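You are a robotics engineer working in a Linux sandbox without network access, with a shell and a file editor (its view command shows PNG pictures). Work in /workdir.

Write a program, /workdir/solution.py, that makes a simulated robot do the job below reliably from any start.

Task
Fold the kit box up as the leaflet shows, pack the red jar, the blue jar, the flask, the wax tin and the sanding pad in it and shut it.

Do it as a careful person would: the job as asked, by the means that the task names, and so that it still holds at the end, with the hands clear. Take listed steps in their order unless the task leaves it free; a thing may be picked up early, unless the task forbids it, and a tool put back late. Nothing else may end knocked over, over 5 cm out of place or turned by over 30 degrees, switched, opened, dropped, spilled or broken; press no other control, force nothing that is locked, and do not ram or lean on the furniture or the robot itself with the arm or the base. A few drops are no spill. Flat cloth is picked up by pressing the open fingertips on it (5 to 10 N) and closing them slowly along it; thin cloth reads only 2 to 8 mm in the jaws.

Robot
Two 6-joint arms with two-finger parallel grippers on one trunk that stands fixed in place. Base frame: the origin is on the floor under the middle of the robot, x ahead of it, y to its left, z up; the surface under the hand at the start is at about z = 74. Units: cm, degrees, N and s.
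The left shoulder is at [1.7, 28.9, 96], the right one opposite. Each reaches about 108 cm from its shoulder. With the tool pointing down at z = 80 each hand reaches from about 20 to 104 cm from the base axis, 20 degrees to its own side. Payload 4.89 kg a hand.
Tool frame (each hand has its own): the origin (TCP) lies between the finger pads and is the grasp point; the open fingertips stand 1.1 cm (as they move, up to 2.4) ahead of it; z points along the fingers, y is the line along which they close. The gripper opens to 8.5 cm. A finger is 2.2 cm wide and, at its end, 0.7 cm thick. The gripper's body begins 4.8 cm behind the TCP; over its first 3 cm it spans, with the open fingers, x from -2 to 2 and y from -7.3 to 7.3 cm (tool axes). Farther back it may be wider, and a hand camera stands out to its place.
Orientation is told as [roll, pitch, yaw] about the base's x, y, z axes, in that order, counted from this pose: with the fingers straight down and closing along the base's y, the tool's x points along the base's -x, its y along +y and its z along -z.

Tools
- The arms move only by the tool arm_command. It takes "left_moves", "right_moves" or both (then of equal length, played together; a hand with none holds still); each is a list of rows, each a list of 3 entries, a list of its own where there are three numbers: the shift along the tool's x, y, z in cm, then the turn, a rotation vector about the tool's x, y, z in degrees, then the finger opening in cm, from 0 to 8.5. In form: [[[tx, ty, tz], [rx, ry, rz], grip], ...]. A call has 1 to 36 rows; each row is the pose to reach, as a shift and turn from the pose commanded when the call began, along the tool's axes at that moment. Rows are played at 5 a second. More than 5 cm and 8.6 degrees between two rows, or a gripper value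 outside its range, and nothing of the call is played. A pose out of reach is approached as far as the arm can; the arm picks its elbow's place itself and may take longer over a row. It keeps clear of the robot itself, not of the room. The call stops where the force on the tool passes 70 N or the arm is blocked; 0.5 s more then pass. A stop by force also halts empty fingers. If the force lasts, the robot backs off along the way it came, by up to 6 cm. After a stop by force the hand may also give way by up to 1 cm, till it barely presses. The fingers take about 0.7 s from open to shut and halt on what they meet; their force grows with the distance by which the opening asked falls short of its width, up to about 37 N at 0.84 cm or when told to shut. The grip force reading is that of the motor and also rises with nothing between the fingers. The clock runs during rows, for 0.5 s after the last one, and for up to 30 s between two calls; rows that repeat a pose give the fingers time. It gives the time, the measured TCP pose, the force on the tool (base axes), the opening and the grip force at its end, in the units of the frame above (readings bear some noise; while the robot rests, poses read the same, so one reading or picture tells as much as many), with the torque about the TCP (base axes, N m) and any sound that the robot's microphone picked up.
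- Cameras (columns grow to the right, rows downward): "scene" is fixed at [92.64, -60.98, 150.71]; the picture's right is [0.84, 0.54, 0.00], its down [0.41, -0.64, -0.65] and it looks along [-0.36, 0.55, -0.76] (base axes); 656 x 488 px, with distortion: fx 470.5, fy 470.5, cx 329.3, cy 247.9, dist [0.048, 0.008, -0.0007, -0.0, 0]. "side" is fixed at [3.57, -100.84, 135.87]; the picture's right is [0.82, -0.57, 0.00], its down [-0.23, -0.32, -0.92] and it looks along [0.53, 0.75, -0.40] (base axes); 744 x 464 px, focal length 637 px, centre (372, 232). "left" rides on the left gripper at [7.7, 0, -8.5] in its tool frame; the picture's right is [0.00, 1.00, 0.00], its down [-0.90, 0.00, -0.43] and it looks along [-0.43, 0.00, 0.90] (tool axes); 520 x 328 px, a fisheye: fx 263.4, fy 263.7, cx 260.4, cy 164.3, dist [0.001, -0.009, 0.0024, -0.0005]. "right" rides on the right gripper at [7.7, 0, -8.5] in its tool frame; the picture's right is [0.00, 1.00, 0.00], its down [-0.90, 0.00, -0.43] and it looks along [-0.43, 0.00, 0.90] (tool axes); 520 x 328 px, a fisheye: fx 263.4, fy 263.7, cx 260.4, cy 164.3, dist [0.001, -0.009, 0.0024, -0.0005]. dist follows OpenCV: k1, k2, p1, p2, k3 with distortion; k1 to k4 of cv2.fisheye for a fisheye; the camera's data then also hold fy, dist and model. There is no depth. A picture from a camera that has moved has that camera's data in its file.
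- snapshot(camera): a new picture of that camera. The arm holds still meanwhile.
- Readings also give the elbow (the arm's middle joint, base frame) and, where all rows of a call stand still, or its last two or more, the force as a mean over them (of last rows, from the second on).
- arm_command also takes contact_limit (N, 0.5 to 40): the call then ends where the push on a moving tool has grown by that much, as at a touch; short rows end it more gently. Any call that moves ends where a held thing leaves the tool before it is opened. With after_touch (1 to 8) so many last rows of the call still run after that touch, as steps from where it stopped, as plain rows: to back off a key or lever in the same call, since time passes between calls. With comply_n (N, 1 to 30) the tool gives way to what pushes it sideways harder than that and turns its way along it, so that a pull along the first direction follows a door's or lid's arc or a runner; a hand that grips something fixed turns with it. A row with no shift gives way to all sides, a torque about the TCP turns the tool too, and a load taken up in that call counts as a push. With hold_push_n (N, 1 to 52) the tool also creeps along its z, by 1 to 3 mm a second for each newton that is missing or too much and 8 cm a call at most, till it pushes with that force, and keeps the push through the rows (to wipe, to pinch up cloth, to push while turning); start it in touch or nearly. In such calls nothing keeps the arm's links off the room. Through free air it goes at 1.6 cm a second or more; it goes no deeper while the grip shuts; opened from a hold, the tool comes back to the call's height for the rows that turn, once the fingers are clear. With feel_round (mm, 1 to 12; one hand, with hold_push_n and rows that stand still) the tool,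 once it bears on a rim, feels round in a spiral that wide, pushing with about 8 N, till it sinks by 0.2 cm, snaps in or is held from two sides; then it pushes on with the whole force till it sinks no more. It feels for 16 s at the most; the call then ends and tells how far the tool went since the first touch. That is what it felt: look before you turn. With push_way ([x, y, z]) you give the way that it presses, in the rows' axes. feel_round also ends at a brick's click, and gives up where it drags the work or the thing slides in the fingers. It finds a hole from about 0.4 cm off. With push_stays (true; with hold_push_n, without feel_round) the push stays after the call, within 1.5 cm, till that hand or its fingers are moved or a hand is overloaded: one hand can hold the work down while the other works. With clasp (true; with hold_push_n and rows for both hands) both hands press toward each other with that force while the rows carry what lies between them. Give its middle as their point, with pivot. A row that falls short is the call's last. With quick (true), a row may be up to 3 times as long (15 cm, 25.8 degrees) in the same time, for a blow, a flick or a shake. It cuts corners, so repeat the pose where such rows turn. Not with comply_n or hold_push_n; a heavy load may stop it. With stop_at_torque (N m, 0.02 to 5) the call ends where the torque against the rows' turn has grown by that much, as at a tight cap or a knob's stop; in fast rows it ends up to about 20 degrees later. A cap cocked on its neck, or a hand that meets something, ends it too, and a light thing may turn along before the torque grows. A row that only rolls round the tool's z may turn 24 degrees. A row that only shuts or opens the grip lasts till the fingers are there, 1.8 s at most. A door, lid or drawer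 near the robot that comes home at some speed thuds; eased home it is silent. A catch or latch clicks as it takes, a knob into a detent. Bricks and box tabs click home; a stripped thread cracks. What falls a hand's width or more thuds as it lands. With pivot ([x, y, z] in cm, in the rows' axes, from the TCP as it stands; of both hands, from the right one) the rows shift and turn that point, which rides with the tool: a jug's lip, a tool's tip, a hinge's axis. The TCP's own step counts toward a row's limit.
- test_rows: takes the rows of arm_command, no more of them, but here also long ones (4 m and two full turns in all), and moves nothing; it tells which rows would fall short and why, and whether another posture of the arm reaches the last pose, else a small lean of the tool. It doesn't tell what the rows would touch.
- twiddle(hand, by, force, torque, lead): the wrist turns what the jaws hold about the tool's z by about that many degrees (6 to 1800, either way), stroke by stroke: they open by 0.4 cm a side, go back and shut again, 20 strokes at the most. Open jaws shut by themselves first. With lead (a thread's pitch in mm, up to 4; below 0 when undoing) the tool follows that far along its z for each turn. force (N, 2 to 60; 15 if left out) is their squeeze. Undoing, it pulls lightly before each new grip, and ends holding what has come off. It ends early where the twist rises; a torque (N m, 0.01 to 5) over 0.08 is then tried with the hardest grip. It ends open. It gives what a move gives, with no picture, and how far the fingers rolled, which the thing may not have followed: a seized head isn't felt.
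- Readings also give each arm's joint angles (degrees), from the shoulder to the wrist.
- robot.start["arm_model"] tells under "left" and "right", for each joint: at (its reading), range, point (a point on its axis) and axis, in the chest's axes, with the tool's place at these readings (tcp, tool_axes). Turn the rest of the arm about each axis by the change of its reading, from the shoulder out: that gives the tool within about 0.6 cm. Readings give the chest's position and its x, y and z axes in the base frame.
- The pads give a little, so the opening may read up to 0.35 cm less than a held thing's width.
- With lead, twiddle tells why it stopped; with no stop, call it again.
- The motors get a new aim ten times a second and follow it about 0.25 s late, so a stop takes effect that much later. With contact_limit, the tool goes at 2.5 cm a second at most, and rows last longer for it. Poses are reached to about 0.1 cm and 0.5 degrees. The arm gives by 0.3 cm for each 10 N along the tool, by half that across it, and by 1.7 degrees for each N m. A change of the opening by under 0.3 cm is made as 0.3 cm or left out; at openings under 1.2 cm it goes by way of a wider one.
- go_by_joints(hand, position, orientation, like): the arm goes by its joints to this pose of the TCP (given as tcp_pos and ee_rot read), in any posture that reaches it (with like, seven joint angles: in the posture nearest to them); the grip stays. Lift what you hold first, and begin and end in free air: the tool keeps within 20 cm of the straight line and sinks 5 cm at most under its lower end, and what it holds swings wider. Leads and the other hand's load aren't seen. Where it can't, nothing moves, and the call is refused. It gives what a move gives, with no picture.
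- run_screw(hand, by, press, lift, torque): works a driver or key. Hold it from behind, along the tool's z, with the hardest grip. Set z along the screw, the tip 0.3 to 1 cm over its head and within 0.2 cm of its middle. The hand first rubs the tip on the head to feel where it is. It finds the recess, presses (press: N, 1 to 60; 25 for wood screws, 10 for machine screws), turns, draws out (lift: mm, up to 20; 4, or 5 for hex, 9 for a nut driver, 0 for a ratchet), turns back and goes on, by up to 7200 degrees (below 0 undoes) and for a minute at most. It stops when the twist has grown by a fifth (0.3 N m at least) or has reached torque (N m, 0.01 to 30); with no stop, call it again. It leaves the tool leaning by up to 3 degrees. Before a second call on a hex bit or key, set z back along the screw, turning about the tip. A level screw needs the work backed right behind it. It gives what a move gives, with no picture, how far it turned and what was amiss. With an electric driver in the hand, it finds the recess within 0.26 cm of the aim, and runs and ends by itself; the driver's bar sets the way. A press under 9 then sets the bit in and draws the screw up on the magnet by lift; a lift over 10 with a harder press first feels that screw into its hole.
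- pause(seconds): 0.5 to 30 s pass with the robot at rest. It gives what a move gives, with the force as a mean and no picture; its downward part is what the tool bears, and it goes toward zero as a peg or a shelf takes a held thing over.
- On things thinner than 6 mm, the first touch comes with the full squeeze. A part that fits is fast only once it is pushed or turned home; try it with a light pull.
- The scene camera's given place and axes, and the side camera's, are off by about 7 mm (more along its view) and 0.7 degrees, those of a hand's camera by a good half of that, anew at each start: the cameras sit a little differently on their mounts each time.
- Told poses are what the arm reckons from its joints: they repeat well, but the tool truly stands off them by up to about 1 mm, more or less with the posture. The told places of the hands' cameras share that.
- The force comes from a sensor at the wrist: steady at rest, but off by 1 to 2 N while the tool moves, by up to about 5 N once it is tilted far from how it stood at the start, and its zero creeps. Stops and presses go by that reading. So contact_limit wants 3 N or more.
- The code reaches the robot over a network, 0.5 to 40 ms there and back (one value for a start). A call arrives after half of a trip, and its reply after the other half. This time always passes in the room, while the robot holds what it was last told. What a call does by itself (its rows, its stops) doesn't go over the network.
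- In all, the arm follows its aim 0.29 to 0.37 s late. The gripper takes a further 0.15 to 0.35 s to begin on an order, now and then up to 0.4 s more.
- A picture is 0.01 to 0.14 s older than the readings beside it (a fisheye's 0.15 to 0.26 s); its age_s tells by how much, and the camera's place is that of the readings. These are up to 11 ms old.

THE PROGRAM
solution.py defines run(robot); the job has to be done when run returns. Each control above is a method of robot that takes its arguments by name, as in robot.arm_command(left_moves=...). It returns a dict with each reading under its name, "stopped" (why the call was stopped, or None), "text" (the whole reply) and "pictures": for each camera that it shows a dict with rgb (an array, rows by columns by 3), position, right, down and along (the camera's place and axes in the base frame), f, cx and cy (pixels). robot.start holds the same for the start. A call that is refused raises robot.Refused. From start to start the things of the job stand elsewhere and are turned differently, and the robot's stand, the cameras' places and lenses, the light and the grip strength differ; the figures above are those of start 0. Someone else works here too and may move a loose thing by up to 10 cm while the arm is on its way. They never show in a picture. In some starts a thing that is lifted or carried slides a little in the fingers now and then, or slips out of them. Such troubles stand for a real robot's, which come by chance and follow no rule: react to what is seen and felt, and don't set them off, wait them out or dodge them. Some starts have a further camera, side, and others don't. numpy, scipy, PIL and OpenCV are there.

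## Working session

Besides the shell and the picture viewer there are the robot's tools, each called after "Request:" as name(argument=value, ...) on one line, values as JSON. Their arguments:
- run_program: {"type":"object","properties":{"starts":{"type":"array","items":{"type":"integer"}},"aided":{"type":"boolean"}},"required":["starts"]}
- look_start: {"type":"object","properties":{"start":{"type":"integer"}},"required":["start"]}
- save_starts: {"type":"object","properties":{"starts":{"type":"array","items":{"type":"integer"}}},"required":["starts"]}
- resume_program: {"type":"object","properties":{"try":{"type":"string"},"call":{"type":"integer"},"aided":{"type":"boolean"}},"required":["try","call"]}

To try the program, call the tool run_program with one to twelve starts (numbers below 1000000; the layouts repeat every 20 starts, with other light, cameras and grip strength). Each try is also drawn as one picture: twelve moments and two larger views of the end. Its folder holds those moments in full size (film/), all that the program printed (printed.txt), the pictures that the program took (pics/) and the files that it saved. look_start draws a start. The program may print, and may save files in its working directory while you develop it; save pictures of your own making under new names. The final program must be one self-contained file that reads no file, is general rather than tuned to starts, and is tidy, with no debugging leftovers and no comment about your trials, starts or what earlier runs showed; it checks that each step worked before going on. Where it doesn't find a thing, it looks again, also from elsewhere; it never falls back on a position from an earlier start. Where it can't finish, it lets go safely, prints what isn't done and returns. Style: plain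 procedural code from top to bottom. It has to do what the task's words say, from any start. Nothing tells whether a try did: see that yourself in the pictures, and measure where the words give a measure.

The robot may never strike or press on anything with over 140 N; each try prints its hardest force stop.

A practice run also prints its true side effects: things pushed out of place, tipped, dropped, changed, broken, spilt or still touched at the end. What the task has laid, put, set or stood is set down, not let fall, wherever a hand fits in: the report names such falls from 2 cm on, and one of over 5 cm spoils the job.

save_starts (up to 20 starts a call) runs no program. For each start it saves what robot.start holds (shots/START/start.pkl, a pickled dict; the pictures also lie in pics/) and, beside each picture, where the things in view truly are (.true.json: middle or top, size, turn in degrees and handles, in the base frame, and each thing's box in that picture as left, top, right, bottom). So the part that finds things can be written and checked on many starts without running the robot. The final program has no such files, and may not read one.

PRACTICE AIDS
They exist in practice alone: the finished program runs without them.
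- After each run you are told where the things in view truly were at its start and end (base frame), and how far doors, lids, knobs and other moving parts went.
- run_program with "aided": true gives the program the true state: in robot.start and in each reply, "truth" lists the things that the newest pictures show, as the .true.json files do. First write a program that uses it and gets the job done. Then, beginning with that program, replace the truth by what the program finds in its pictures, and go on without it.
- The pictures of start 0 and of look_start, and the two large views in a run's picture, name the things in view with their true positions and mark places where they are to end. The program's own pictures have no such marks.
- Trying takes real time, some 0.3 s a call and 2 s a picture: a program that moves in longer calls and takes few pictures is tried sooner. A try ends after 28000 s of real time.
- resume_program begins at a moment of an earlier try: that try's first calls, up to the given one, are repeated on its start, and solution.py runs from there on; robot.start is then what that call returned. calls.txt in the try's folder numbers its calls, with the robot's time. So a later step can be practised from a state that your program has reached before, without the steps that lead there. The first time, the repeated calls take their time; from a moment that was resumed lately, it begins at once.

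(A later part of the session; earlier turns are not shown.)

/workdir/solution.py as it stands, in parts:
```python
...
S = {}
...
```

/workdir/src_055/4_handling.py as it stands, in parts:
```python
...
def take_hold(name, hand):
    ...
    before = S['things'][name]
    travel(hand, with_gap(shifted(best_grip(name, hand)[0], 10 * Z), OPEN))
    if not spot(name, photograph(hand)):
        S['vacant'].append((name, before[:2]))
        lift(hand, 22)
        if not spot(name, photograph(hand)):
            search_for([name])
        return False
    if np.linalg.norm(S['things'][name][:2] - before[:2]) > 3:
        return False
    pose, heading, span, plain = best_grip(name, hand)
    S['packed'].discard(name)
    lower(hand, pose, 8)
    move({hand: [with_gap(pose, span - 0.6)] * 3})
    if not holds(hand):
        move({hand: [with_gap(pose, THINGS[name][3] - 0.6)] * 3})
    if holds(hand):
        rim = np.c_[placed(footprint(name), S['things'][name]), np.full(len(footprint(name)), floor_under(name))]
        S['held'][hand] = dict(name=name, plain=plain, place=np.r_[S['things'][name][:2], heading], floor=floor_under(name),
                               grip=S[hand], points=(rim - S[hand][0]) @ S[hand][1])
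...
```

View /tmp/a.png

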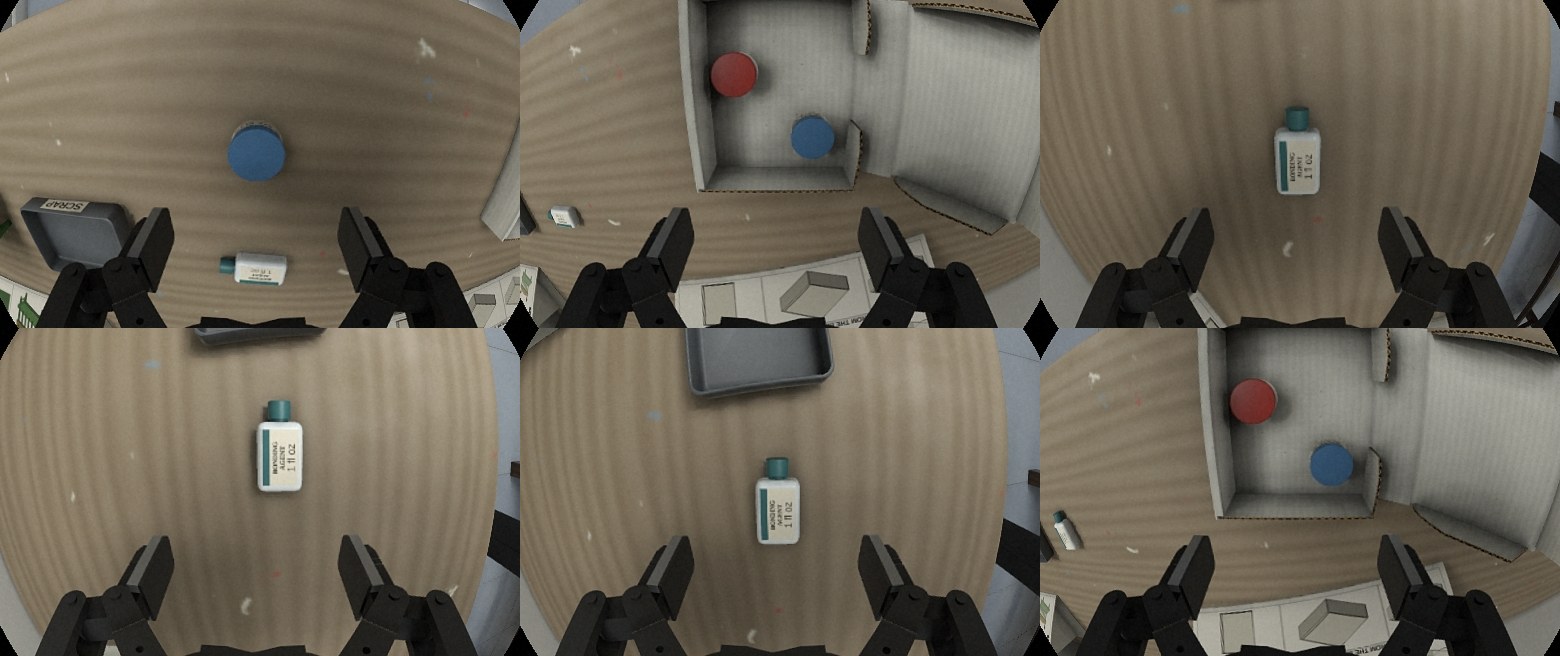

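```bash
cd /workdir && python3 - <<'E'
p='src/4_handling.py'
s=open(p).read()
old="""    if np.linalg.norm(S['things'][name][:2] - before[:2]) > 3:
        return False
"""
new="""    if np.linalg.norm(S['things'][name][:2] - before[:2]) > 3:
        S['blocked'] = []
        return False
"""
assert s.count(old)==1
open(p,'w').write(s.replace(old,new))
E
./build.sh 'OVERRIDE=0' && python3 t/mock.py 0 2>&1 | tail -2; ./build.sh && python3 t/lint.py | head -2; rm -rf src_056 && cp -r src src_056; md5sum solution.py
```

```text
The box is folded, packed and shut.
605.3999999999999 286
unused top: {'run'}
lines 1862 longest 139 over 140: []
e054cc7ca845575c7cc42a1330f87005  solution.py
```

Request:
run_program(starts=[120,121,122,123,124,125,126,127,128,129])

```text
start 120: the program ran to its end; ended at 799 s after 410 calls; force stops 0; side effects: none; picture: runs/056_start120/film.png
truly, at the start (base frame, cm): kit box middle [74.8, -7.3, 74.1], turned 0.0 degrees; red jar middle [58.6, -27.5, 75.5], turned 41.0 degrees; kit box inside top [74.8, -7.2, 74.3], turned 0.0 degrees; blue jar middle [61.5, -35.6, 75.5], turned -115.0 degrees; flask middle [74.2, -38.3, 75.1], turned 174.0 degrees; wax tin middle [57.0, 29.4, 75.0], turned -39.0 degrees; sanding pad middle [81.4, 30.4, 75.1], turned 173.0 degrees; kit box left lid wing middle [63.5, 14.4, 74.1], turned to 0.0 degrees (shut 90.0, open 0.0); kit box left front ear middle [62.3, -18.1, 74.1], turned to -0.0 degrees (shut 90.0, open 0.0); kit box left back ear middle [62.4, 3.5, 74.1], turned to 0.0 degrees (shut 90.0, open 0.0); kit box lid flap middle [74.9, 23.9, 74.1], turned to 0.0 degrees (shut 90.0, open 0.0); kit box inner wall middle [74.7, -24.4, 74.1], turned to -0.0 degrees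 (shut 90.0, open 0.0); kit box lid middle [74.8, 14.0, 74.1], turned to 0.0 degrees (shut 90.0, open 0.0); kit box wall top middle [74.7, -21.3, 74.1], turned to -0.0 degrees (shut 90.0, open 0.0); kit box front wall middle [74.7, -18.3, 74.1], turned to -0.0 degrees (shut 90.0, open 0.0); kit box left side middle [62.3, -7.3, 74.1], turned to 0.0 degrees (shut 90.0, open 0.0)
truly, at the end (base frame, cm): kit box middle [67.6, -3.3, 74.1], turned -2.0 degrees; red jar middle [65.8, -7.1, 75.8], turned 134.0 degrees; kit box inside top [67.6, -3.2, 74.3], turned -2.0 degrees; blue jar middle [72.9, 0.4, 75.8], turned -81.0 degrees; flask middle [72.2, -5.5, 75.4], turned 134.0 degrees; wax tin middle [62.0, -3.3, 75.3], turned -36.0 degrees; sanding pad middle [66.6, 1.5, 75.4], turned 174.0 degrees; yellow dish middle [57.5, 57.0, 74.7], turned -90.0 degrees; pink pot middle [57.0, 72.0, 76.3], turned -90.0 degrees; kit box left front ear middle [60.7, -11.0, 76.9], turned to 89.6 degrees (shut 90.0, open 0.0); kit box wall top middle [67.4, -11.2, 79.6], turned to 92.8 degrees (shut 90.0, open 0.0); folded blue t-shirt middle [78.7, 61.7, 77.1], turned -89.0 degrees; folded blue t-shirt middle [77.9, 60.9, 75.0], turned -91.0 degrees; kit box front wall middle [67.4, -11.5, 76.9], turned to 89.5 degrees (shut 90.0, open 0.0); kit box inner wall middle [67.4, -10.8, 76.9], turned to 86.5 degrees (shut 90.0, open 0.0)
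truly, parts that move: kit box left lid wing turns from 90 (shut) to 0 (open) degrees: 0 at the start, 0 to 167.4 on the way, 96.7 at the end; kit box left front ear turns from 90 (shut) to 0 (open) degrees: -0 at the start, -60.7 to 152.3 on the way, 89.6 at the end; kit box left back ear turns from 90 (shut) to 0 (open) degrees: 0 at the start, -60.6 to 149.6 on the way, 89.5 at the end; kit box lid flap turns from 90 (shut) to 0 (open) degrees: 0 at the start, -12.4 to 108.4 on the way, 85.5 at the end; kit box inner wall turns from 90 (shut) to 0 (open) degrees: -0 at the start, -0 to 109.3 on the way, 86.5 at the end; kit box lid turns from 90 (shut) to 0 (open) degrees: 0 at the start, 0 to 94.3 on the way, 94.3 at the end; kit box wall top turns from 90 (shut) to 0 (open) degrees: -0 at the start, -0 to 97.9 on the way, 92.8 at the end; kit box front wall turns from 90 (shut) to 0 (open) degrees: -0 at the start, -0 to 90.5 on the way, 89.5 at the end
The box is folded, packed and shut.

start 121: the program ran to its end; ended at 767 s after 411 calls; force stops 0; side effects: none; picture: runs/056_start121/film.png
truly, at the start (base frame, cm): kit box middle [64.6, -5.4, 74.1], turned -7.0 degrees; red jar middle [59.2, -33.4, 75.5], turned 49.0 degrees; kit box inside top [64.7, -5.3, 74.3], turned -7.0 degrees; blue jar middle [77.0, -31.5, 75.5], turned 126.0 degrees; flask middle [46.6, -39.8, 75.1], turned 41.0 degrees; wax tin middle [69.4, 39.1, 75.0], turned -144.0 degrees; sanding pad middle [52.0, 31.2, 75.1], turned -171.0 degrees; kit box left lid wing middle [56.2, 17.5, 74.1], turned to 0.0 degrees (shut 90.0, open 0.0); kit box left back ear middle [53.7, 6.8, 74.1], turned to 0.0 degrees (shut 90.0, open 0.0); kit box lid middle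 [67.4, 15.7, 74.1], turned to 0.0 degrees (shut 90.0, open 0.0); kit box back wall middle [66.1, 5.4, 74.1], turned to -0.0 degrees (shut 90.0, open 0.0); kit box inner wall middle [62.4, -22.4, 74.1], turned to -0.0 degrees (shut 90.0, open 0.0); kit box lid flap middle [68.7, 25.6, 74.1], turned to 0.0 degrees (shut 90.0, open 0.0); kit box wall top middle [62.8, -19.3, 74.1], turned to -0.0 degrees (shut 90.0, open 0.0); kit box left side middle [52.3, -3.8, 74.1], turned to 0.0 degrees (shut 90.0, open 0.0); scrap tray middle [66.5, -63.0, 75.6], turned -90.0 degrees
truly, at the end (base frame, cm): kit box middle [63.9, -5.2, 74.1], turned -7.0 degrees; red jar middle [61.9, -8.8, 75.8], turned 120.0 degrees; kit box inside top [63.9, -5.0, 74.3], turned -7.0 degrees; blue jar middle [69.3, -2.0, 75.8], turned 146.0 degrees; flask middle [68.1, -7.9, 75.4], turned -51.0 degrees; wax tin middle [58.1, -4.6, 75.3], turned -162.0 degrees; sanding pad middle [63.4, -0.3, 75.4], turned 170.0 degrees; yellow dish middle [47.5, 62.0, 74.7], turned -90.0 degrees; scrap tray middle [66.5, -63.0, 75.6], turned -90.0 degrees; kit box wall top middle [62.9, -13.0, 79.6], turned to 94.0 degrees (shut 90.0, open 0.0); folded blue t-shirt middle [68.7, 66.7, 77.1], turned -89.0 degrees; kit box left front ear middle [56.3, -12.1, 76.9], turned to 89.6 degrees (shut 90.0, open 0.0); folded blue t-shirt middle [67.9, 65.9, 75.0], turned -91.0 degrees; kit box front wall middle [62.9, -13.3, 76.9], turned to 89.5 degrees (shut 90.0, open 0.0); kit box inner wall middle [63.0, -12.6, 76.9], turned to 85.3 degrees (shut 90.0, open 0.0); kit box lid flap middle [63.0, -12.2, 76.8], turned to 85.6 degrees (shut 90.0, open 0.0)
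truly, parts that move: kit box left lid wing turns from 90 (shut) to 0 (open) degrees: 0 at the start, 0 to 165.9 on the way, 95.8 at the end; kit box left back ear turns from 90 (shut) to 0 (open) degrees: 0 at the start, -63.2 to 153 on the way, 89.5 at the end; kit box lid turns from 90 (shut) to 0 (open) degrees: 0 at the start, 0 to 94.2 on the way, 94.2 at the end; kit box back wall turns from 90 (shut) to 0 (open) degrees: -0 at the start, -0 to 90.5 on the way, 87.8 at the end; kit box inner wall turns from 90 (shut) to 0 (open) degrees: -0 at the start, -0 to 109 on the way, 85.3 at the end; kit box lid flap turns from 90 (shut) to 0 (open) degrees: 0 at the start, -11.9 to 108.9 on the way, 85.6 at the end; kit box wall top turns from 90 (shut) to 0 (open) degrees: -0 at the start, -0 to 98.3 on the way, 94 at the end; kit box left side turns from 90 (shut) to 0 (open) degrees: 0 at the start, 0 to 156.3 on the way, 90.5 at the end
The box is folded, packed and shut.

start 122: the program ran to its end; ended at 750 s after 384 calls; force stops 0; side effects: none; picture: runs/056_start122/film.png
truly, at the start (base frame, cm): kit box middle [64.9, -7.9, 74.1], turned 0.0 degrees; red jar middle [53.6, -31.9, 75.5], turned -5.0 degrees; kit box inside top [64.9, -7.8, 74.3], turned 0.0 degrees; blue jar middle [74.5, -32.0, 75.5], turned 148.0 degrees; flask middle [63.7, -41.5, 75.1], turned 104.0 degrees; wax tin middle [59.8, 42.1, 75.0], turned 55.0 degrees; sanding pad middle [87.1, 36.9, 75.1], turned 71.0 degrees; kit box left lid wing middle [53.6, 13.8, 74.1], turned to 0.0 degrees (shut 90.0, open 0.0); kit box lid middle [64.9, 13.4, 74.1], turned to 0.0 degrees (shut 90.0, open 0.0); kit box left back ear middle [52.5, 2.8, 74.1],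 turned to 0.0 degrees (shut 90.0, open 0.0); kit box back wall middle [64.9, 3.0, 74.1], turned to -0.0 degrees (shut 90.0, open 0.0); kit box lid flap middle [64.9, 23.3, 74.1], turned to 0.0 degrees (shut 90.0, open 0.0); kit box inner wall middle [64.8, -25.0, 74.1], turned to -0.0 degrees (shut 90.0, open 0.0); kit box wall top middle [64.8, -21.9, 74.1], turned to -0.0 degrees (shut 90.0, open 0.0); kit box left side middle [52.4, -7.9, 74.1], turned to 0.0 degrees (shut 90.0, open 0.0); kit box front wall middle [64.8, -18.9, 74.1], turned to -0.0 degrees (shut 90.0, open 0.0)
truly, at the end (base frame, cm): kit box middle [64.1, -7.6, 74.1], turned 0.0 degrees; red jar middle [62.6, -11.5, 75.8], turned 75.0 degrees; kit box inside top [64.1, -7.4, 74.3], turned 0.0 degrees; blue jar middle [69.0, -3.9, 75.8], turned -175.0 degrees; flask middle [68.6, -9.6, 75.4], turned 136.0 degrees; wax tin middle [58.5, -7.8, 75.3], turned 44.0 degrees; sanding pad middle [62.9, -2.9, 75.4], turned -3.0 degrees; yellow dish middle [52.5, 62.0, 74.7], turned -90.0 degrees; kit box wall top middle [64.2, -15.5, 79.6], turned to 94.2 degrees (shut 90.0, open 0.0); kit box left front ear middle [57.5, -15.5, 76.9], turned to 89.6 degrees (shut 90.0, open 0.0); kit box front wall middle [64.2, -15.8, 76.9], turned to 89.5 degrees (shut 90.0, open 0.0); kit box inner wall middle [64.2, -15.1, 76.9], turned to 85.0 degrees (shut 90.0, open 0.0); kit box lid flap middle [64.2, -14.6, 76.7], turned to 85.2 degrees (shut 90.0, open 0.0); scrap tray middle [71.5, -63.0, 75.6], turned -90.0 degrees; folded blue t-shirt middle [73.7, 66.7, 77.1], turned -89.0 degrees; kit box right front ear middle [70.9, -15.4, 76.9], turned to 89.6 degrees (shut 90.0, open 0.0)
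truly, parts that move: kit box left lid wing turns from 90 (shut) to 0 (open) degrees: 0 at the start, 0 to 165.3 on the way, 95.6 at the end; kit box lid turns from 90 (shut) to 0 (open) degrees: 0 at the start, 0 to 94.6 on the way, 94.6 at the end; kit box left back ear turns from 90 (shut) to 0 (open) degrees: 0 at the start, -59.3 to 150.4 on the way, 89.5 at the end; kit box back wall turns from 90 (shut) to 0 (open) degrees: -0 at the start, -0 to 90.4 on the way, 87.9 at the end; kit box lid flap turns from 90 (shut) to 0 (open) degrees: 0 at the start, -13.7 to 110.5 on the way, 85.2 at the end; kit box inner wall turns from 90 (shut) to 0 (open) degrees: -0 at the start, -0 to 100.9 on the way, 85 at the end; kit box wall top turns from 90 (shut) to 0 (open) degrees: -0 at the start, -0 to 96.9 on the way, 94.2 at the end; kit box left side turns from 90 (shut) to 0 (open) degrees: 0 at the start, 0 to 155.1 on the way, 89.9 at the end
The box is folded, packed and shut.

start 123: the program ran to its end; ended at 803 s after 409 calls; force stops 0; side effects: none; picture: runs/056_start123/film.png
truly, at the start (base frame, cm): kit box middle [73.9, -4.6, 74.1], turned 1.0 degrees; red jar middle [62.1, -27.2, 75.5], turned 17.0 degrees; kit box inside top [73.9, -4.4, 74.3], turned 1.0 degrees; blue jar middle [91.2, -28.6, 75.5], turned -21.0 degrees; flask middle [76.5, -38.5, 75.1], turned 17.0 degrees; wax tin middle [60.6, 43.4, 75.0], turned -139.0 degrees; sanding pad middle [70.5, 35.8, 75.1], turned -177.0 degrees; kit box left lid wing middle [62.2, 16.9, 74.1], turned to 0.0 degrees (shut 90.0, open 0.0); kit box left back ear middle [61.3, 6.0, 74.1], turned to 0.0 degrees (shut 90.0, open 0.0); kit box lid middle [73.6, 16.7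, 74.1], turned to 0.0 degrees (shut 90.0, open 0.0); kit box lid flap middle [73.4, 26.7, 74.1], turned to 0.0 degrees (shut 90.0, open 0.0); kit box back wall middle [73.7, 6.3, 74.1], turned to -0.0 degrees (shut 90.0, open 0.0); kit box left side middle [61.4, -4.8, 74.1], turned to 0.0 degrees (shut 90.0, open 0.0); kit box left front ear middle [61.6, -15.5, 74.1], turned to -0.0 degrees (shut 90.0, open 0.0); kit box inner wall middle [74.1, -21.7, 74.1], turned to -0.0 degrees (shut 90.0, open 0.0); kit box right lid wing middle [84.9, 17.2, 74.1], turned to 0.0 degrees (shut 90.0, open 0.0)
truly, at the end (base frame, cm): kit box middle [69.8, -2.8, 74.1], turned 7.0 degrees; red jar middle [68.7, -6.8, 75.8], turned 105.0 degrees; kit box inside top [69.8, -2.7, 74.3], turned 7.0 degrees; blue jar middle [74.3, 1.5, 75.8], turned 23.0 degrees; flask middle [74.6, -4.4, 75.4], turned -37.0 degrees; wax tin middle [64.1, -3.8, 75.3], turned -142.0 degrees; sanding pad middle [68.0, 1.7, 75.4], turned -175.0 degrees; yellow dish middle [57.5, 67.0, 74.7], turned -90.0 degrees; scrap tray middle [76.5, -58.0, 75.6], turned -90.0 degrees; kit box left front ear middle [64.2, -11.5, 76.9], turned to 89.6 degrees (shut 90.0, open 0.0); acorn finial middle [76.5, -76.2, 94.7], turned -90.0 degrees; kit box wall top middle [70.8, -10.6, 79.6], turned to 94.5 degrees (shut 90.0, open 0.0)
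truly, parts that move: kit box left lid wing turns from 90 (shut) to 0 (open) degrees: 0 at the start, 0 to 166.4 on the way, 97 at the end; kit box left back ear turns from 90 (shut) to 0 (open) degrees: 0 at the start, -60 to 152.6 on the way, 89.5 at the end; kit box lid turns from 90 (shut) to 0 (open) degrees: 0 at the start, 0 to 94.3 on the way, 94.3 at the end; kit box lid flap turns from 90 (shut) to 0 (open) degrees: 0 at the start, -11.8 to 108.2 on the way, 85.5 at the end; kit box back wall turns from 90 (shut) to 0 (open) degrees: -0 at the start, -0 to 90.5 on the way, 87.8 at the end; kit box left side turns from 90 (shut) to 0 (open) degrees: 0 at the start, 0 to 155.3 on the way, 90.7 at the end; kit box left front ear turns from 90 (shut) to 0 (open) degrees: -0 at the start, -60.1 to 153.1 on the way, 89.6 at the end; kit box inner wall turns from 90 (shut) to 0 (open) degrees: -0 at the start, -0 to 109.7 on the way, 84.7 at the end
The box is folded, packed and shut.

start 124: the program ran to its end; ended at 857 s after 438 calls; force stops 0; side effects: none; picture: runs/056_start124/film.png
truly, at the start (base frame, cm): kit box middle [64.1, -16.1, 74.1], turned 6.0 degrees; red jar middle [71.5, -51.8, 75.5], turned -97.0 degrees; kit box inside top [64.1, -16.0, 74.3], turned 6.0 degrees; blue jar middle [62.8, -42.1, 75.5], turned -24.0 degrees; flask middle [87.5, -36.3, 75.1], turned 89.0 degrees; wax tin middle [58.7, 23.8, 75.0], turned -99.0 degrees; sanding pad middle [70.1, 26.2, 75.1], turned 132.0 degrees; kit box left lid wing middle [50.4, 4.1, 74.1], turned to 0.0 degrees (shut 90.0, open 0.0); kit box lid middle [61.7, 5.0, 74.1], turned to 0.0 degrees (shut 90.0, open 0.0); kit box lid flap middle [60.6, 14.9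, 74.1], turned to 0.0 degrees (shut 90.0, open 0.0); kit box left front ear middle [53.0, -28.2, 74.1], turned to -0.0 degrees (shut 90.0, open 0.0); kit box inner wall middle [66.1, -33.1, 74.1], turned to -0.0 degrees (shut 90.0, open 0.0); kit box wall top middle [65.7, -30.1, 74.1], turned to -0.0 degrees (shut 90.0, open 0.0); kit box back wall middle [62.9, -5.3, 74.1], turned to -0.0 degrees (shut 90.0, open 0.0); kit box left back ear middle [50.6, -6.9, 74.1], turned to 0.0 degrees (shut 90.0, open 0.0); kit box front wall middle [65.4, -27.0, 74.1], turned to -0.0 degrees (shut 90.0, open 0.0)
truly, at the end (base frame, cm): kit box middle [64.0, -11.1, 74.1], turned 7.0 degrees; red jar middle [63.1, -15.3, 75.8], turned -55.0 degrees; kit box inside top [64.0, -10.9, 74.3], turned 7.0 degrees; blue jar middle [68.5, -6.7, 75.8], turned 16.0 degrees; flask middle [68.7, -12.5, 75.4], turned -37.0 degrees; wax tin middle [58.4, -12.1, 75.3], turned -105.0 degrees; sanding pad middle [62.4, -6.6, 75.4], turned -176.0 degrees; yellow dish middle [52.5, 57.0, 74.7], turned -90.0 degrees; kit box left front ear middle [58.3, -19.7, 76.9], turned to 89.6 degrees (shut 90.0, open 0.0); kit box wall top middle [65.0, -18.9, 79.6], turned to 94.6 degrees (shut 90.0, open 0.0); kit box front wall middle [65.0, -19.2, 76.9], turned to 89.5 degrees (shut 90.0, open 0.0); kit box inner wall middle [64.9, -18.5, 76.9], turned to 84.7 degrees (shut 90.0, open 0.0); kit box lid flap middle [64.9, -18.0, 76.9], turned to 86.1 degrees (shut 90.0, open 0.0); folded blue t-shirt middle [73.7, 61.7, 77.1], turned -89.0 degrees; kit box left side middle [54.4, -12.3, 76.9], turned to 90.0 degrees (shut 90.0, open 0.0); kit box left lid wing middle [55.0, -11.8, 77.3], turned to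 95.3 degrees (shut 90.0, open 0.0)
truly, parts that move: kit box left lid wing turns from 90 (shut) to 0 (open) degrees: 0 at the start, 0 to 164.9 on the way, 95.3 at the end; kit box lid turns from 90 (shut) to 0 (open) degrees: 0 at the start, 0 to 93.7 on the way, 93.7 at the end; kit box lid flap turns from 90 (shut) to 0 (open) degrees: 0 at the start, -11.9 to 108.2 on the way, 86.1 at the end; kit box left front ear turns from 90 (shut) to 0 (open) degrees: -0 at the start, -58.7 to 151.4 on the way, 89.6 at the end; kit box inner wall turns from 90 (shut) to 0 (open) degrees: -0 at the start, -0 to 109.2 on the way, 84.7 at the end; kit box wall top turns from 90 (shut) to 0 (open) degrees: -0 at the start, -0 to 98 on the way, 94.6 at the end; kit box back wall turns from 90 (shut) to 0 (open) degrees: -0 at the start, -0 to 90.5 on the way, 87.8 at the end; kit box left back ear turns from 90 (shut) to 0 (open) degrees: 0 at the start, -58.7 to 150.8 on the way, 89.5 at the end
The wax tin slipped out of the fingers.
The box is folded, packed and shut.

start 125: the program ran to its end; ended at 846 s after 426 calls; force stops 0; side effects: none; picture: runs/056_start125/film.png
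truly, at the start (base frame, cm): kit box middle [56.5, -0.1, 74.1], turned 39.0 degrees; red jar middle [73.0, -19.2, 75.5], turned 83.0 degrees; kit box inside top [56.4, 0.1, 74.3], turned 39.0 degrees; blue jar middle [57.5, -29.6, 75.5], turned 149.0 degrees; flask middle [53.2, -38.0, 75.1], turned 142.0 degrees; wax tin middle [58.0, 36.3, 75.0], turned -137.0 degrees; sanding pad middle [68.1, 46.2, 75.1], turned 179.0 degrees; kit box left front ear middle [53.6, -16.2, 74.1], turned to -0.0 degrees (shut 90.0, open 0.0); kit box right lid wing middle [51.9, 23.9, 74.1], turned to 0.0 degrees (shut 90.0, open 0.0); kit box left side middle [46.8, -7.8, 74.1], turned to 0.0 degrees (shut 90.0, open 0.0); kit box front wall middle [63.4, -8.6, 74.1], turned to -0.0 degrees (shut 90.0, open 0.0); kit box wall top middle [65.3, -11.0, 74.1], turned to -0.0 degrees (shut 90.0, open 0.0); kit box right back ear middle [59.5, 16.1, 74.1], turned to 0.0 degrees (shut 90.0, open 0.0); kit box inner wall middle [67.2, -13.4, 74.1], turned to -0.0 degrees (shut 90.0, open 0.0); kit box left back ear middle [40.1, 0.6, 74.1], turned to 0.0 degrees (shut 90.0, open 0.0); kit box lid middle [43.2, 16.6, 74.1], turned to -0.0 degrees (shut 90.0, open 0.0)
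truly, at the end (base frame, cm): kit box middle [59.0, 2.1, 74.1], turned 10.0 degrees; red jar middle [58.3, -2.1, 75.8], turned 171.0 degrees; kit box inside top [59.0, 2.3, 74.3], turned 10.0 degrees; blue jar middle [63.3, 6.5, 75.8], turned -165.0 degrees; flask middle [63.8, 0.9, 75.4], turned 146.0 degrees; wax tin middle [53.7, 0.9, 75.3], turned -138.0 degrees; sanding pad middle [57.1, 6.4, 75.4], turned -173.0 degrees; yellow dish middle [47.5, 62.0, 74.7], turned -90.0 degrees; scrap tray middle [66.5, -63.0, 75.6], turned -90.0 degrees; folded blue t-shirt middle [68.7, 66.7, 77.1], turned -89.0 degrees; folded blue t-shirt middle [67.9, 65.9, 75.0], turned -91.0 degrees; kit box back wall middle [57.7, 10.3, 76.9], turned to 87.9 degrees (shut 90.0, open 0.0); acorn finial middle [66.5, -81.2, 94.7], turned -90.0 degrees; kit box left back ear middle [51.1, 8.7, 76.9], turned to 89.5 degrees (shut 90.0, open 0.0); kit box right back ear middle [64.3, 11.0, 76.9], turned to 89.5 degrees (shut 90.0, open 0.0)
truly, parts that move: kit box left front ear turns from 90 (shut) to 0 (open) degrees: -0 at the start, -64.8 to 151.2 on the way, 89.6 at the end; kit box right lid wing turns from 90 (shut) to 0 (open) degrees: 0 at the start, 0 to 165.5 on the way, 95.8 at the end; kit box left side turns from 90 (shut) to 0 (open) degrees: 0 at the start, 0 to 156.8 on the way, 89.9 at the end; kit box front wall turns from 90 (shut) to 0 (open) degrees: -0 at the start, -0 to 90.5 on the way, 89.5 at the end; kit box wall top turns from 90 (shut) to 0 (open) degrees: -0 at the start, -0 to 97.9 on the way, 94.2 at the end; kit box right back ear turns from 90 (shut) to 0 (open) degrees: 0 at the start, -60.5 to 152.4 on the way, 89.5 at the end; kit box inner wall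 turns from 90 (shut) to 0 (open) degrees: -0 at the start, -0 to 108.9 on the way, 85 at the end; kit box left back ear turns from 90 (shut) to 0 (open) degrees: 0 at the start, -64.8 to 150.8 on the way, 89.5 at the end
The box is folded, packed and shut.

start 126: the program ran to its end; ended at 765 s after 400 calls; force stops 0; side effects: none; picture: runs/056_start126/film.png
truly, at the start (base frame, cm): kit box middle [63.1, -9.9, 74.1], turned 2.0 degrees; red jar middle [50.9, -40.8, 75.5], turned -33.0 degrees; kit box inside top [63.1, -9.8, 74.3], turned 2.0 degrees; blue jar middle [63.4, -41.3, 75.5], turned 65.0 degrees; flask middle [77.8, -31.4, 75.1], turned 37.0 degrees; wax tin middle [53.8, 35.7, 75.0], turned 13.0 degrees; sanding pad middle [70.5, 36.4, 75.1], turned 175.0 degrees; kit box inner wall middle [63.7, -27.0, 74.1], turned to -0.0 degrees (shut 90.0, open 0.0); kit box wall top middle [63.6, -23.9, 74.1], turned to -0.0 degrees (shut 90.0, open 0.0); kit box front wall middle [63.5, -20.9, 74.1], turned to -0.0 degrees (shut 90.0, open 0.0); kit box left front ear middle [51.1, -21.2, 74.1], turned to -0.0 degrees (shut 90.0, open 0.0); kit box right front ear middle [75.9, -20.2, 74.1], turned to -0.0 degrees (shut 90.0, open 0.0); kit box left lid wing middle [50.9, 11.3, 74.1], turned to 0.0 degrees (shut 90.0, open 0.0); kit box lid flap middle [61.9, 21.3, 74.1], turned to 0.0 degrees (shut 90.0, open 0.0); kit box lid middle [62.3, 11.4, 74.1], turned to 0.0 degrees (shut 90.0, open 0.0); kit box left side middle [50.7, -10.4, 74.1], turned to 0.0 degrees (shut 90.0, open 0.0)
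truly, at the end (base frame, cm): kit box middle [62.6, -10.2, 74.1], turned 2.0 degrees; red jar middle [61.2, -14.1, 75.8], turned 53.0 degrees; kit box inside top [62.6, -10.1, 74.3], turned 2.0 degrees; blue jar middle [67.4, -6.3, 75.8], turned 102.0 degrees; flask middle [67.2, -12.2, 75.4], turned -42.0 degrees; wax tin middle [56.9, -10.6, 75.3], turned 2.0 degrees; sanding pad middle [61.4, -5.7, 75.4], turned 180.0 degrees; kit box wall top middle [62.9, -18.1, 79.6], turned to 94.6 degrees (shut 90.0, open 0.0); yellow dish middle [52.5, 62.0, 74.7], turned -90.0 degrees; kit box left front ear middle [56.2, -18.3, 76.9], turned to 89.6 degrees (shut 90.0, open 0.0); kit box front wall middle [62.9, -18.4, 76.9], turned to 89.5 degrees (shut 90.0, open 0.0); kit box inner wall middle [62.9, -17.7, 76.9], turned to 84.6 degrees (shut 90.0, open 0.0); kit box lid flap middle [62.9, -17.3, 77.0], turned to 86.3 degrees (shut 90.0, open 0.0); kit box right front ear middle [69.6, -17.8, 76.9], turned to 89.6 degrees (shut 90.0, open 0.0); scrap tray middle [71.5, -63.0, 75.6], turned -90.0 degrees; kit box left side middle [53.0, -10.6, 76.9], turned to 90.0 degrees (shut 90.0, open 0.0)
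truly, parts that move: kit box inner wall turns from 90 (shut) to 0 (open) degrees: -0 at the start, -0 to 109 on the way, 84.6 at the end; kit box wall top turns from 90 (shut) to 0 (open) degrees: -0 at the start, -0 to 97.9 on the way, 94.6 at the end; kit box front wall turns from 90 (shut) to 0 (open) degrees: -0 at the start, -0 to 90.5 on the way, 89.5 at the end; kit box left front ear turns from 90 (shut) to 0 (open) degrees: -0 at the start, -60.9 to 150.6 on the way, 89.6 at the end; kit box right front ear turns from 90 (shut) to 0 (open) degrees: -0 at the start, -56.8 to 150.1 on the way, 89.6 at the end; kit box left lid wing turns from 90 (shut) to 0 (open) degrees: 0 at the start, 0 to 166.1 on the way, 95.9 at the end; kit box lid flap turns from 90 (shut) to 0 (open) degrees: 0 at the start, -11.8 to 107.9 on the way, 86.3 at the end; kit box lid turns from 90 (shut) to 0 (open) degrees: 0 at the start, 0 to 93.5 on the way, 93.5 at the end
The box is folded, packed and shut.

start 127: the program ran to its end; ended at 866 s after 452 calls; force stops 0; side effects: none; picture: runs/056_start127/film.png
truly, at the start (base frame, cm): kit box middle [70.9, 10.2, 74.1], turned 171.0 degrees; red jar middle [56.7, -26.3, 75.5], turned -143.0 degrees; kit box inside top [70.9, 10.1, 74.3], turned 171.0 degrees; blue jar middle [68.8, -29.6, 75.5], turned 160.0 degrees; flask middle [85.2, -30.9, 75.1], turned -137.0 degrees; wax tin middle [54.4, 21.3, 75.0], turned -173.0 degrees; sanding pad middle [66.8, 42.7, 75.1], turned 109.0 degrees; kit box lid flap middle [65.8, -20.6, 74.1], turned to 0.0 degrees (shut 90.0, open 0.0); kit box right front ear middle [60.4, 22.8, 74.1], turned to -0.0 degrees (shut 90.0, open 0.0); kit box inner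 wall middle [73.6, 27.1, 74.1], turned to -0.0 degrees (shut 90.0, open 0.0); kit box wall top middle [73.1, 24.1, 74.1], turned to -0.0 degrees (shut 90.0, open 0.0); kit box front wall middle [72.7, 21.0, 74.1], turned to -0.0 degrees (shut 90.0, open 0.0); kit box lid middle [67.4, -10.8, 74.1], turned to 0.0 degrees (shut 90.0, open 0.0); kit box right lid wing middle [56.2, -9.3, 74.1], turned to 0.0 degrees (shut 90.0, open 0.0); kit box right side middle [58.6, 12.2, 74.1], turned to 0.0 degrees (shut 90.0, open 0.0); kit box left lid wing middle [78.6, -13.0, 74.1], turned to 0.0 degrees (shut 90.0, open 0.0)
truly, at the end (base frame, cm): kit box middle [69.6, 4.6, 74.1], turned 171.0 degrees; red jar middle [68.9, 8.8, 75.8], turned 127.0 degrees; kit box inside top [69.6, 4.4, 74.3], turned 171.0 degrees; blue jar middle [74.0, 0.4, 75.8], turned 109.0 degrees; flask middle [74.5, 6.2, 75.4], turned -146.0 degrees; wax tin middle [64.0, 6.0, 75.3], turned -171.0 degrees; sanding pad middle [67.7, 0.0, 75.4], turned 174.0 degrees; scrap tray middle [76.5, -53.0, 75.6], turned -90.0 degrees; kit box right front ear middle [64.3, 13.5, 76.9], turned to 89.6 degrees (shut 90.0, open 0.0); yellow dish middle [57.5, 72.0, 74.7], turned -90.0 degrees; kit box wall top middle [70.9, 12.4, 79.6], turned to 92.2 degrees (shut 90.0, open 0.0); kit box front wall middle [70.9, 12.7, 76.9], turned to 89.5 degrees (shut 90.0, open 0.0)
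truly, parts that move: kit box lid flap turns from 90 (shut) to 0 (open) degrees: 0 at the start, -11.9 to 107.9 on the way, 86.2 at the end; kit box right front ear turns from 90 (shut) to 0 (open) degrees: -0 at the start, -60.3 to 150.2 on the way, 89.6 at the end; kit box inner wall turns from 90 (shut) to 0 (open) degrees: -0 at the start, -0 to 109.4 on the way, 87.1 at the end; kit box wall top turns from 90 (shut) to 0 (open) degrees: -0 at the start, -0 to 97.5 on the way, 92.2 at the end; kit box front wall turns from 90 (shut) to 0 (open) degrees: -0 at the start, -0 to 90.5 on the way, 89.5 at the end; kit box lid turns from 90 (shut) to 0 (open) degrees: 0 at the start, 0 to 93.6 on the way, 93.6 at the end; kit box right lid wing turns from 90 (shut) to 0 (open) degrees: 0 at the start, 0 to 165.4 on the way, 95.8 at the end; kit box right side turns from 90 (shut) to 0 (open) degrees: 0 at the start, 0 to 155.4 on the way, 90 at the end
The sanding pad slipped out of the fingers.
The box is folded, packed and shut.

start 128: the program ran to its end; ended at 827 s after 417 calls; force stops 0; side effects: none; picture: runs/056_start128/film.png
truly, at the start (base frame, cm): kit box middle [78.1, 3.2, 74.1], turned -9.0 degrees; red jar middle [78.3, -22.6, 75.5], turned -61.0 degrees; kit box inside top [78.2, 3.4, 74.3], turned -9.0 degrees; blue jar middle [64.0, -38.3, 75.5], turned -74.0 degrees; flask middle [96.3, -22.5, 75.1], turned 76.0 degrees; wax tin middle [65.6, 42.1, 75.0], turned -30.0 degrees; sanding pad middle [82.3, 44.0, 75.1], turned -90.0 degrees; kit box left lid wing middle [70.5, 26.4, 74.1], turned to 0.0 degrees (shut 90.0, open 0.0); kit box left front ear middle [64.2, -5.4, 74.1], turned to -0.0 degrees (shut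 90.0, open 0.0); kit box left back ear middle [67.6, 15.8, 74.1], turned to 0.0 degrees (shut 90.0, open 0.0); kit box inner wall middle [75.4, -13.6, 74.1], turned to -0.0 degrees (shut 90.0, open 0.0); kit box wall top middle [75.9, -10.6, 74.1], turned to -0.0 degrees (shut 90.0, open 0.0); kit box lid middle [81.6, 24.2, 74.1], turned to 0.0 degrees (shut 90.0, open 0.0); kit box lid flap middle [83.2, 34.1, 74.1], turned to 0.0 degrees (shut 90.0, open 0.0); kit box front wall middle [76.4, -7.6, 74.1], turned to -0.0 degrees (shut 90.0, open 0.0); kit box left side middle [65.9, 5.2, 74.1], turned to 0.0 degrees (shut 90.0, open 0.0)
truly, at the end (base frame, cm): kit box middle [71.0, 6.0, 74.1], turned -8.0 degrees; red jar middle [68.9, 2.4, 75.8], turned 10.0 degrees; kit box inside top [71.0, 6.1, 74.3], turned -8.0 degrees; blue jar middle [76.4, 9.1, 75.8], turned -46.0 degrees; flask middle [75.2, 3.4, 75.4], turned -52.0 degrees; wax tin middle [65.3, 6.8, 75.3], turned -49.0 degrees; sanding pad middle [70.6, 11.0, 75.4], turned -11.0 degrees; yellow dish middle [62.5, 67.0, 74.7], turned -90.0 degrees; kit box left back ear middle [65.4, 14.7, 76.9], turned to 89.6 degrees (shut 90.0, open 0.0); kit box back wall middle [72.1, 14.1, 76.9], turned to 89.2 degrees (shut 90.0, open 0.0)
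truly, parts that move: kit box left lid wing turns from 90 (shut) to 0 (open) degrees: 0 at the start, 0 to 164.2 on the way, 95 at the end; kit box left front ear turns from 90 (shut) to 0 (open) degrees: -0 at the start, -60.1 to 153.9 on the way, 89.6 at the end; kit box left back ear turns from 90 (shut) to 0 (open) degrees: 0 at the start, -60.1 to 148.5 on the way, 89.6 at the end; kit box inner wall turns from 90 (shut) to 0 (open) degrees: -0 at the start, -0 to 109 on the way, 86.8 at the end; kit box wall top turns from 90 (shut) to 0 (open) degrees: -0 at the start, -0 to 97.8 on the way, 92.4 at the end; kit box lid turns from 90 (shut) to 0 (open) degrees: 0 at the start, 0 to 92.8 on the way, 92.8 at the end; kit box lid flap turns from 90 (shut) to 0 (open) degrees: 0 at the start, -11.4 to 109 on the way, 87.2 at the end; kit box front wall turns from 90 (shut) to 0 (open) degrees: -0 at the start, -0 to 90.5 on the way, 89.5 at the end
The box is folded, packed and shut.

start 129: the program ran to its end; ended at 904 s after 455 calls; force stops 0; side effects: none; picture: runs/056_start129/film.png
truly, at the start (base frame, cm): kit box middle [68.3, -9.6, 74.1], turned -9.0 degrees; red jar middle [79.5, -46.0, 75.5], turned 32.0 degrees; kit box inside top [68.3, -9.4, 74.3], turned -9.0 degrees; blue jar middle [99.4, -22.0, 75.5], turned 107.0 degrees; flask middle [83.9, -30.4, 75.1], turned 32.0 degrees; wax tin middle [64.2, 33.5, 75.0], turned -56.0 degrees; sanding pad middle [85.9, 29.1, 75.1], turned -84.0 degrees; kit box left lid wing middle [60.4, 13.6, 74.1], turned to 0.0 degrees (shut 90.0, open 0.0); kit box left back ear middle [57.7, 3.0, 74.1], turned to 0.0 degrees (shut 90.0, open 0.0); kit box lid middle [71.5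, 11.5, 74.1], turned to 0.0 degrees (shut 90.0, open 0.0); kit box inner wall middle [65.7, -26.4, 74.1], turned to -0.0 degrees (shut 90.0, open 0.0); kit box lid flap middle [73.1, 21.3, 74.1], turned to 0.0 degrees (shut 90.0, open 0.0); kit box wall top middle [66.1, -23.4, 74.1], turned to -0.0 degrees (shut 90.0, open 0.0); kit box back wall middle [70.0, 1.2, 74.1], turned to -0.0 degrees (shut 90.0, open 0.0); kit box front wall middle [66.6, -20.4, 74.1], turned to -0.0 degrees (shut 90.0, open 0.0); kit box left side middle [56.0, -7.7, 74.1], turned to -0.0 degrees (shut 90.0, open 0.0)
truly, at the end (base frame, cm): kit box middle [70.7, 5.1, 74.1], turned -11.0 degrees; red jar middle [68.5, 1.8, 75.8], turned 101.0 degrees; kit box inside top [70.8, 5.3, 74.3], turned -11.0 degrees; blue jar middle [76.3, 7.9, 75.8], turned 117.0 degrees; flask middle [74.7, 2.2, 75.4], turned -55.0 degrees; wax tin middle [65.0, 6.1, 75.3], turned -78.0 degrees; sanding pad middle [70.5, 10.0, 75.4], turned -14.0 degrees; yellow dish middle [62.5, 57.0, 74.7], turned -90.0 degrees; kit box left back ear middle [65.6, 14.1, 76.9], turned to 89.5 degrees (shut 90.0, open 0.0); pink pot middle [62.0, 72.0, 76.3], turned -90.0 degrees
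truly, parts that move: kit box left lid wing turns from 90 (shut) to 0 (open) degrees: 0 at the start, 0 to 166.4 on the way, 97 at the end; kit box left back ear turns from 90 (shut) to 0 (open) degrees: 0 at the start, -62.2 to 150.4 on the way, 89.5 at the end; kit box lid turns from 90 (shut) to 0 (open) degrees: 0 at the start, 0 to 94.1 on the way, 94.1 at the end; kit box inner wall turns from 90 (shut) to 0 (open) degrees: -0 at the start, -0 to 108 on the way, 85.3 at the end; kit box lid flap turns from 90 (shut) to 0 (open) degrees: 0 at the start, -11.5 to 109.6 on the way, 85.7 at the end; kit box wall top turns from 90 (shut) to 0 (open) degrees: -0 at the start, -0 to 98.4 on the way, 94 at the end; kit box back wall turns from 90 (shut) to 0 (open) degrees: -0 at the start, -0 to 90.5 on the way, 87.8 at the end; kit box front wall turns from 90 (shut) to 0 (open) degrees: -0 at the start, -0 to 90.5 on the way, 89.5 at the end
The box is folded, packed and shut.
```

```bash
cd /workdir; md5sum solution.py runs/056_start12*/solution.py | awk '{print $1}' | sort | uniq -c; python3 t/lint.py | head -2; grep -n -E "trace|pickle|open\(|truth|OVERRIDE" solution.py; python3 - <<'E'
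from PIL import Image
import glob
W=Image.new('RGB',(390*4,246*3))
for i,s in enumerate(range(120,130)):
    f=sorted(glob.glob(f'runs/056_start{s}/pics/*_left.png'))[-1]
    W.paste(Image.open(f).resize((390,246)),((i%4)*390,(i//4)*246))
W.save('/tmp/lids.png')
E
for s in 124 127; do echo $s; cat runs/056_start$s/printed.txt; ls runs/056_start$s/pics/*.png | xargs -n1 basename | sed 's/.png//' | tr '\n' ' '; echo; done
```

```text
     11 e054cc7ca845575c7cc42a1330f87005
unused top: {'run'}
lines 1862 longest 139 over 140: []
124
The wax tin slipped out of the fingers.
The box is folded, packed and shut.
000_left 000_right 000_scene 000_side 004_left 005_right 010_left 011_right 017_left 018_right 023_left 048_left 049_right 053_left 054_right 064_left 084_left 103_left 114_left 125_left 129_left 130_right 139_right 149_right 160_right 175_right 194_right 218_right 221_left 222_right 231_left 244_left 254_left 260_right 275_left 276_right 283_left 299_left 315_left 331_left 342_left 343_right 346_left 347_right 351_right 365_right 368_right 382_right 385_right 399_right 403_left 413_left 416_left 419_left 433_left 436_left 449_left 453_left 454_right 468_right 487_left 488_right 
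127
The sanding pad slipped out of the fingers.
The box is folded, packed and shut.
000_left 000_right 000_scene 000_side 004_left 005_right 010_left 011_right 017_right 018_left 023_right 041_right 066_right 067_left 071_right 072_left 082_right 100_right 119_right 130_right 141_right 145_right 146_left 155_left 165_left 175_left 190_left 209_left 233_left 236_right 237_left 246_right 258_right 268_right 272_right 273_left 281_right 297_right 314_right 330_right 340_right 341_left 345_right 346_left 350_right 365_right 368_right 378_right 382_right 396_right 400_right 413_right 417_left 431_left 434_left 444_left 447_left 450_left 463_left 466_right 467_left 482_left 501_right 502_left 
```

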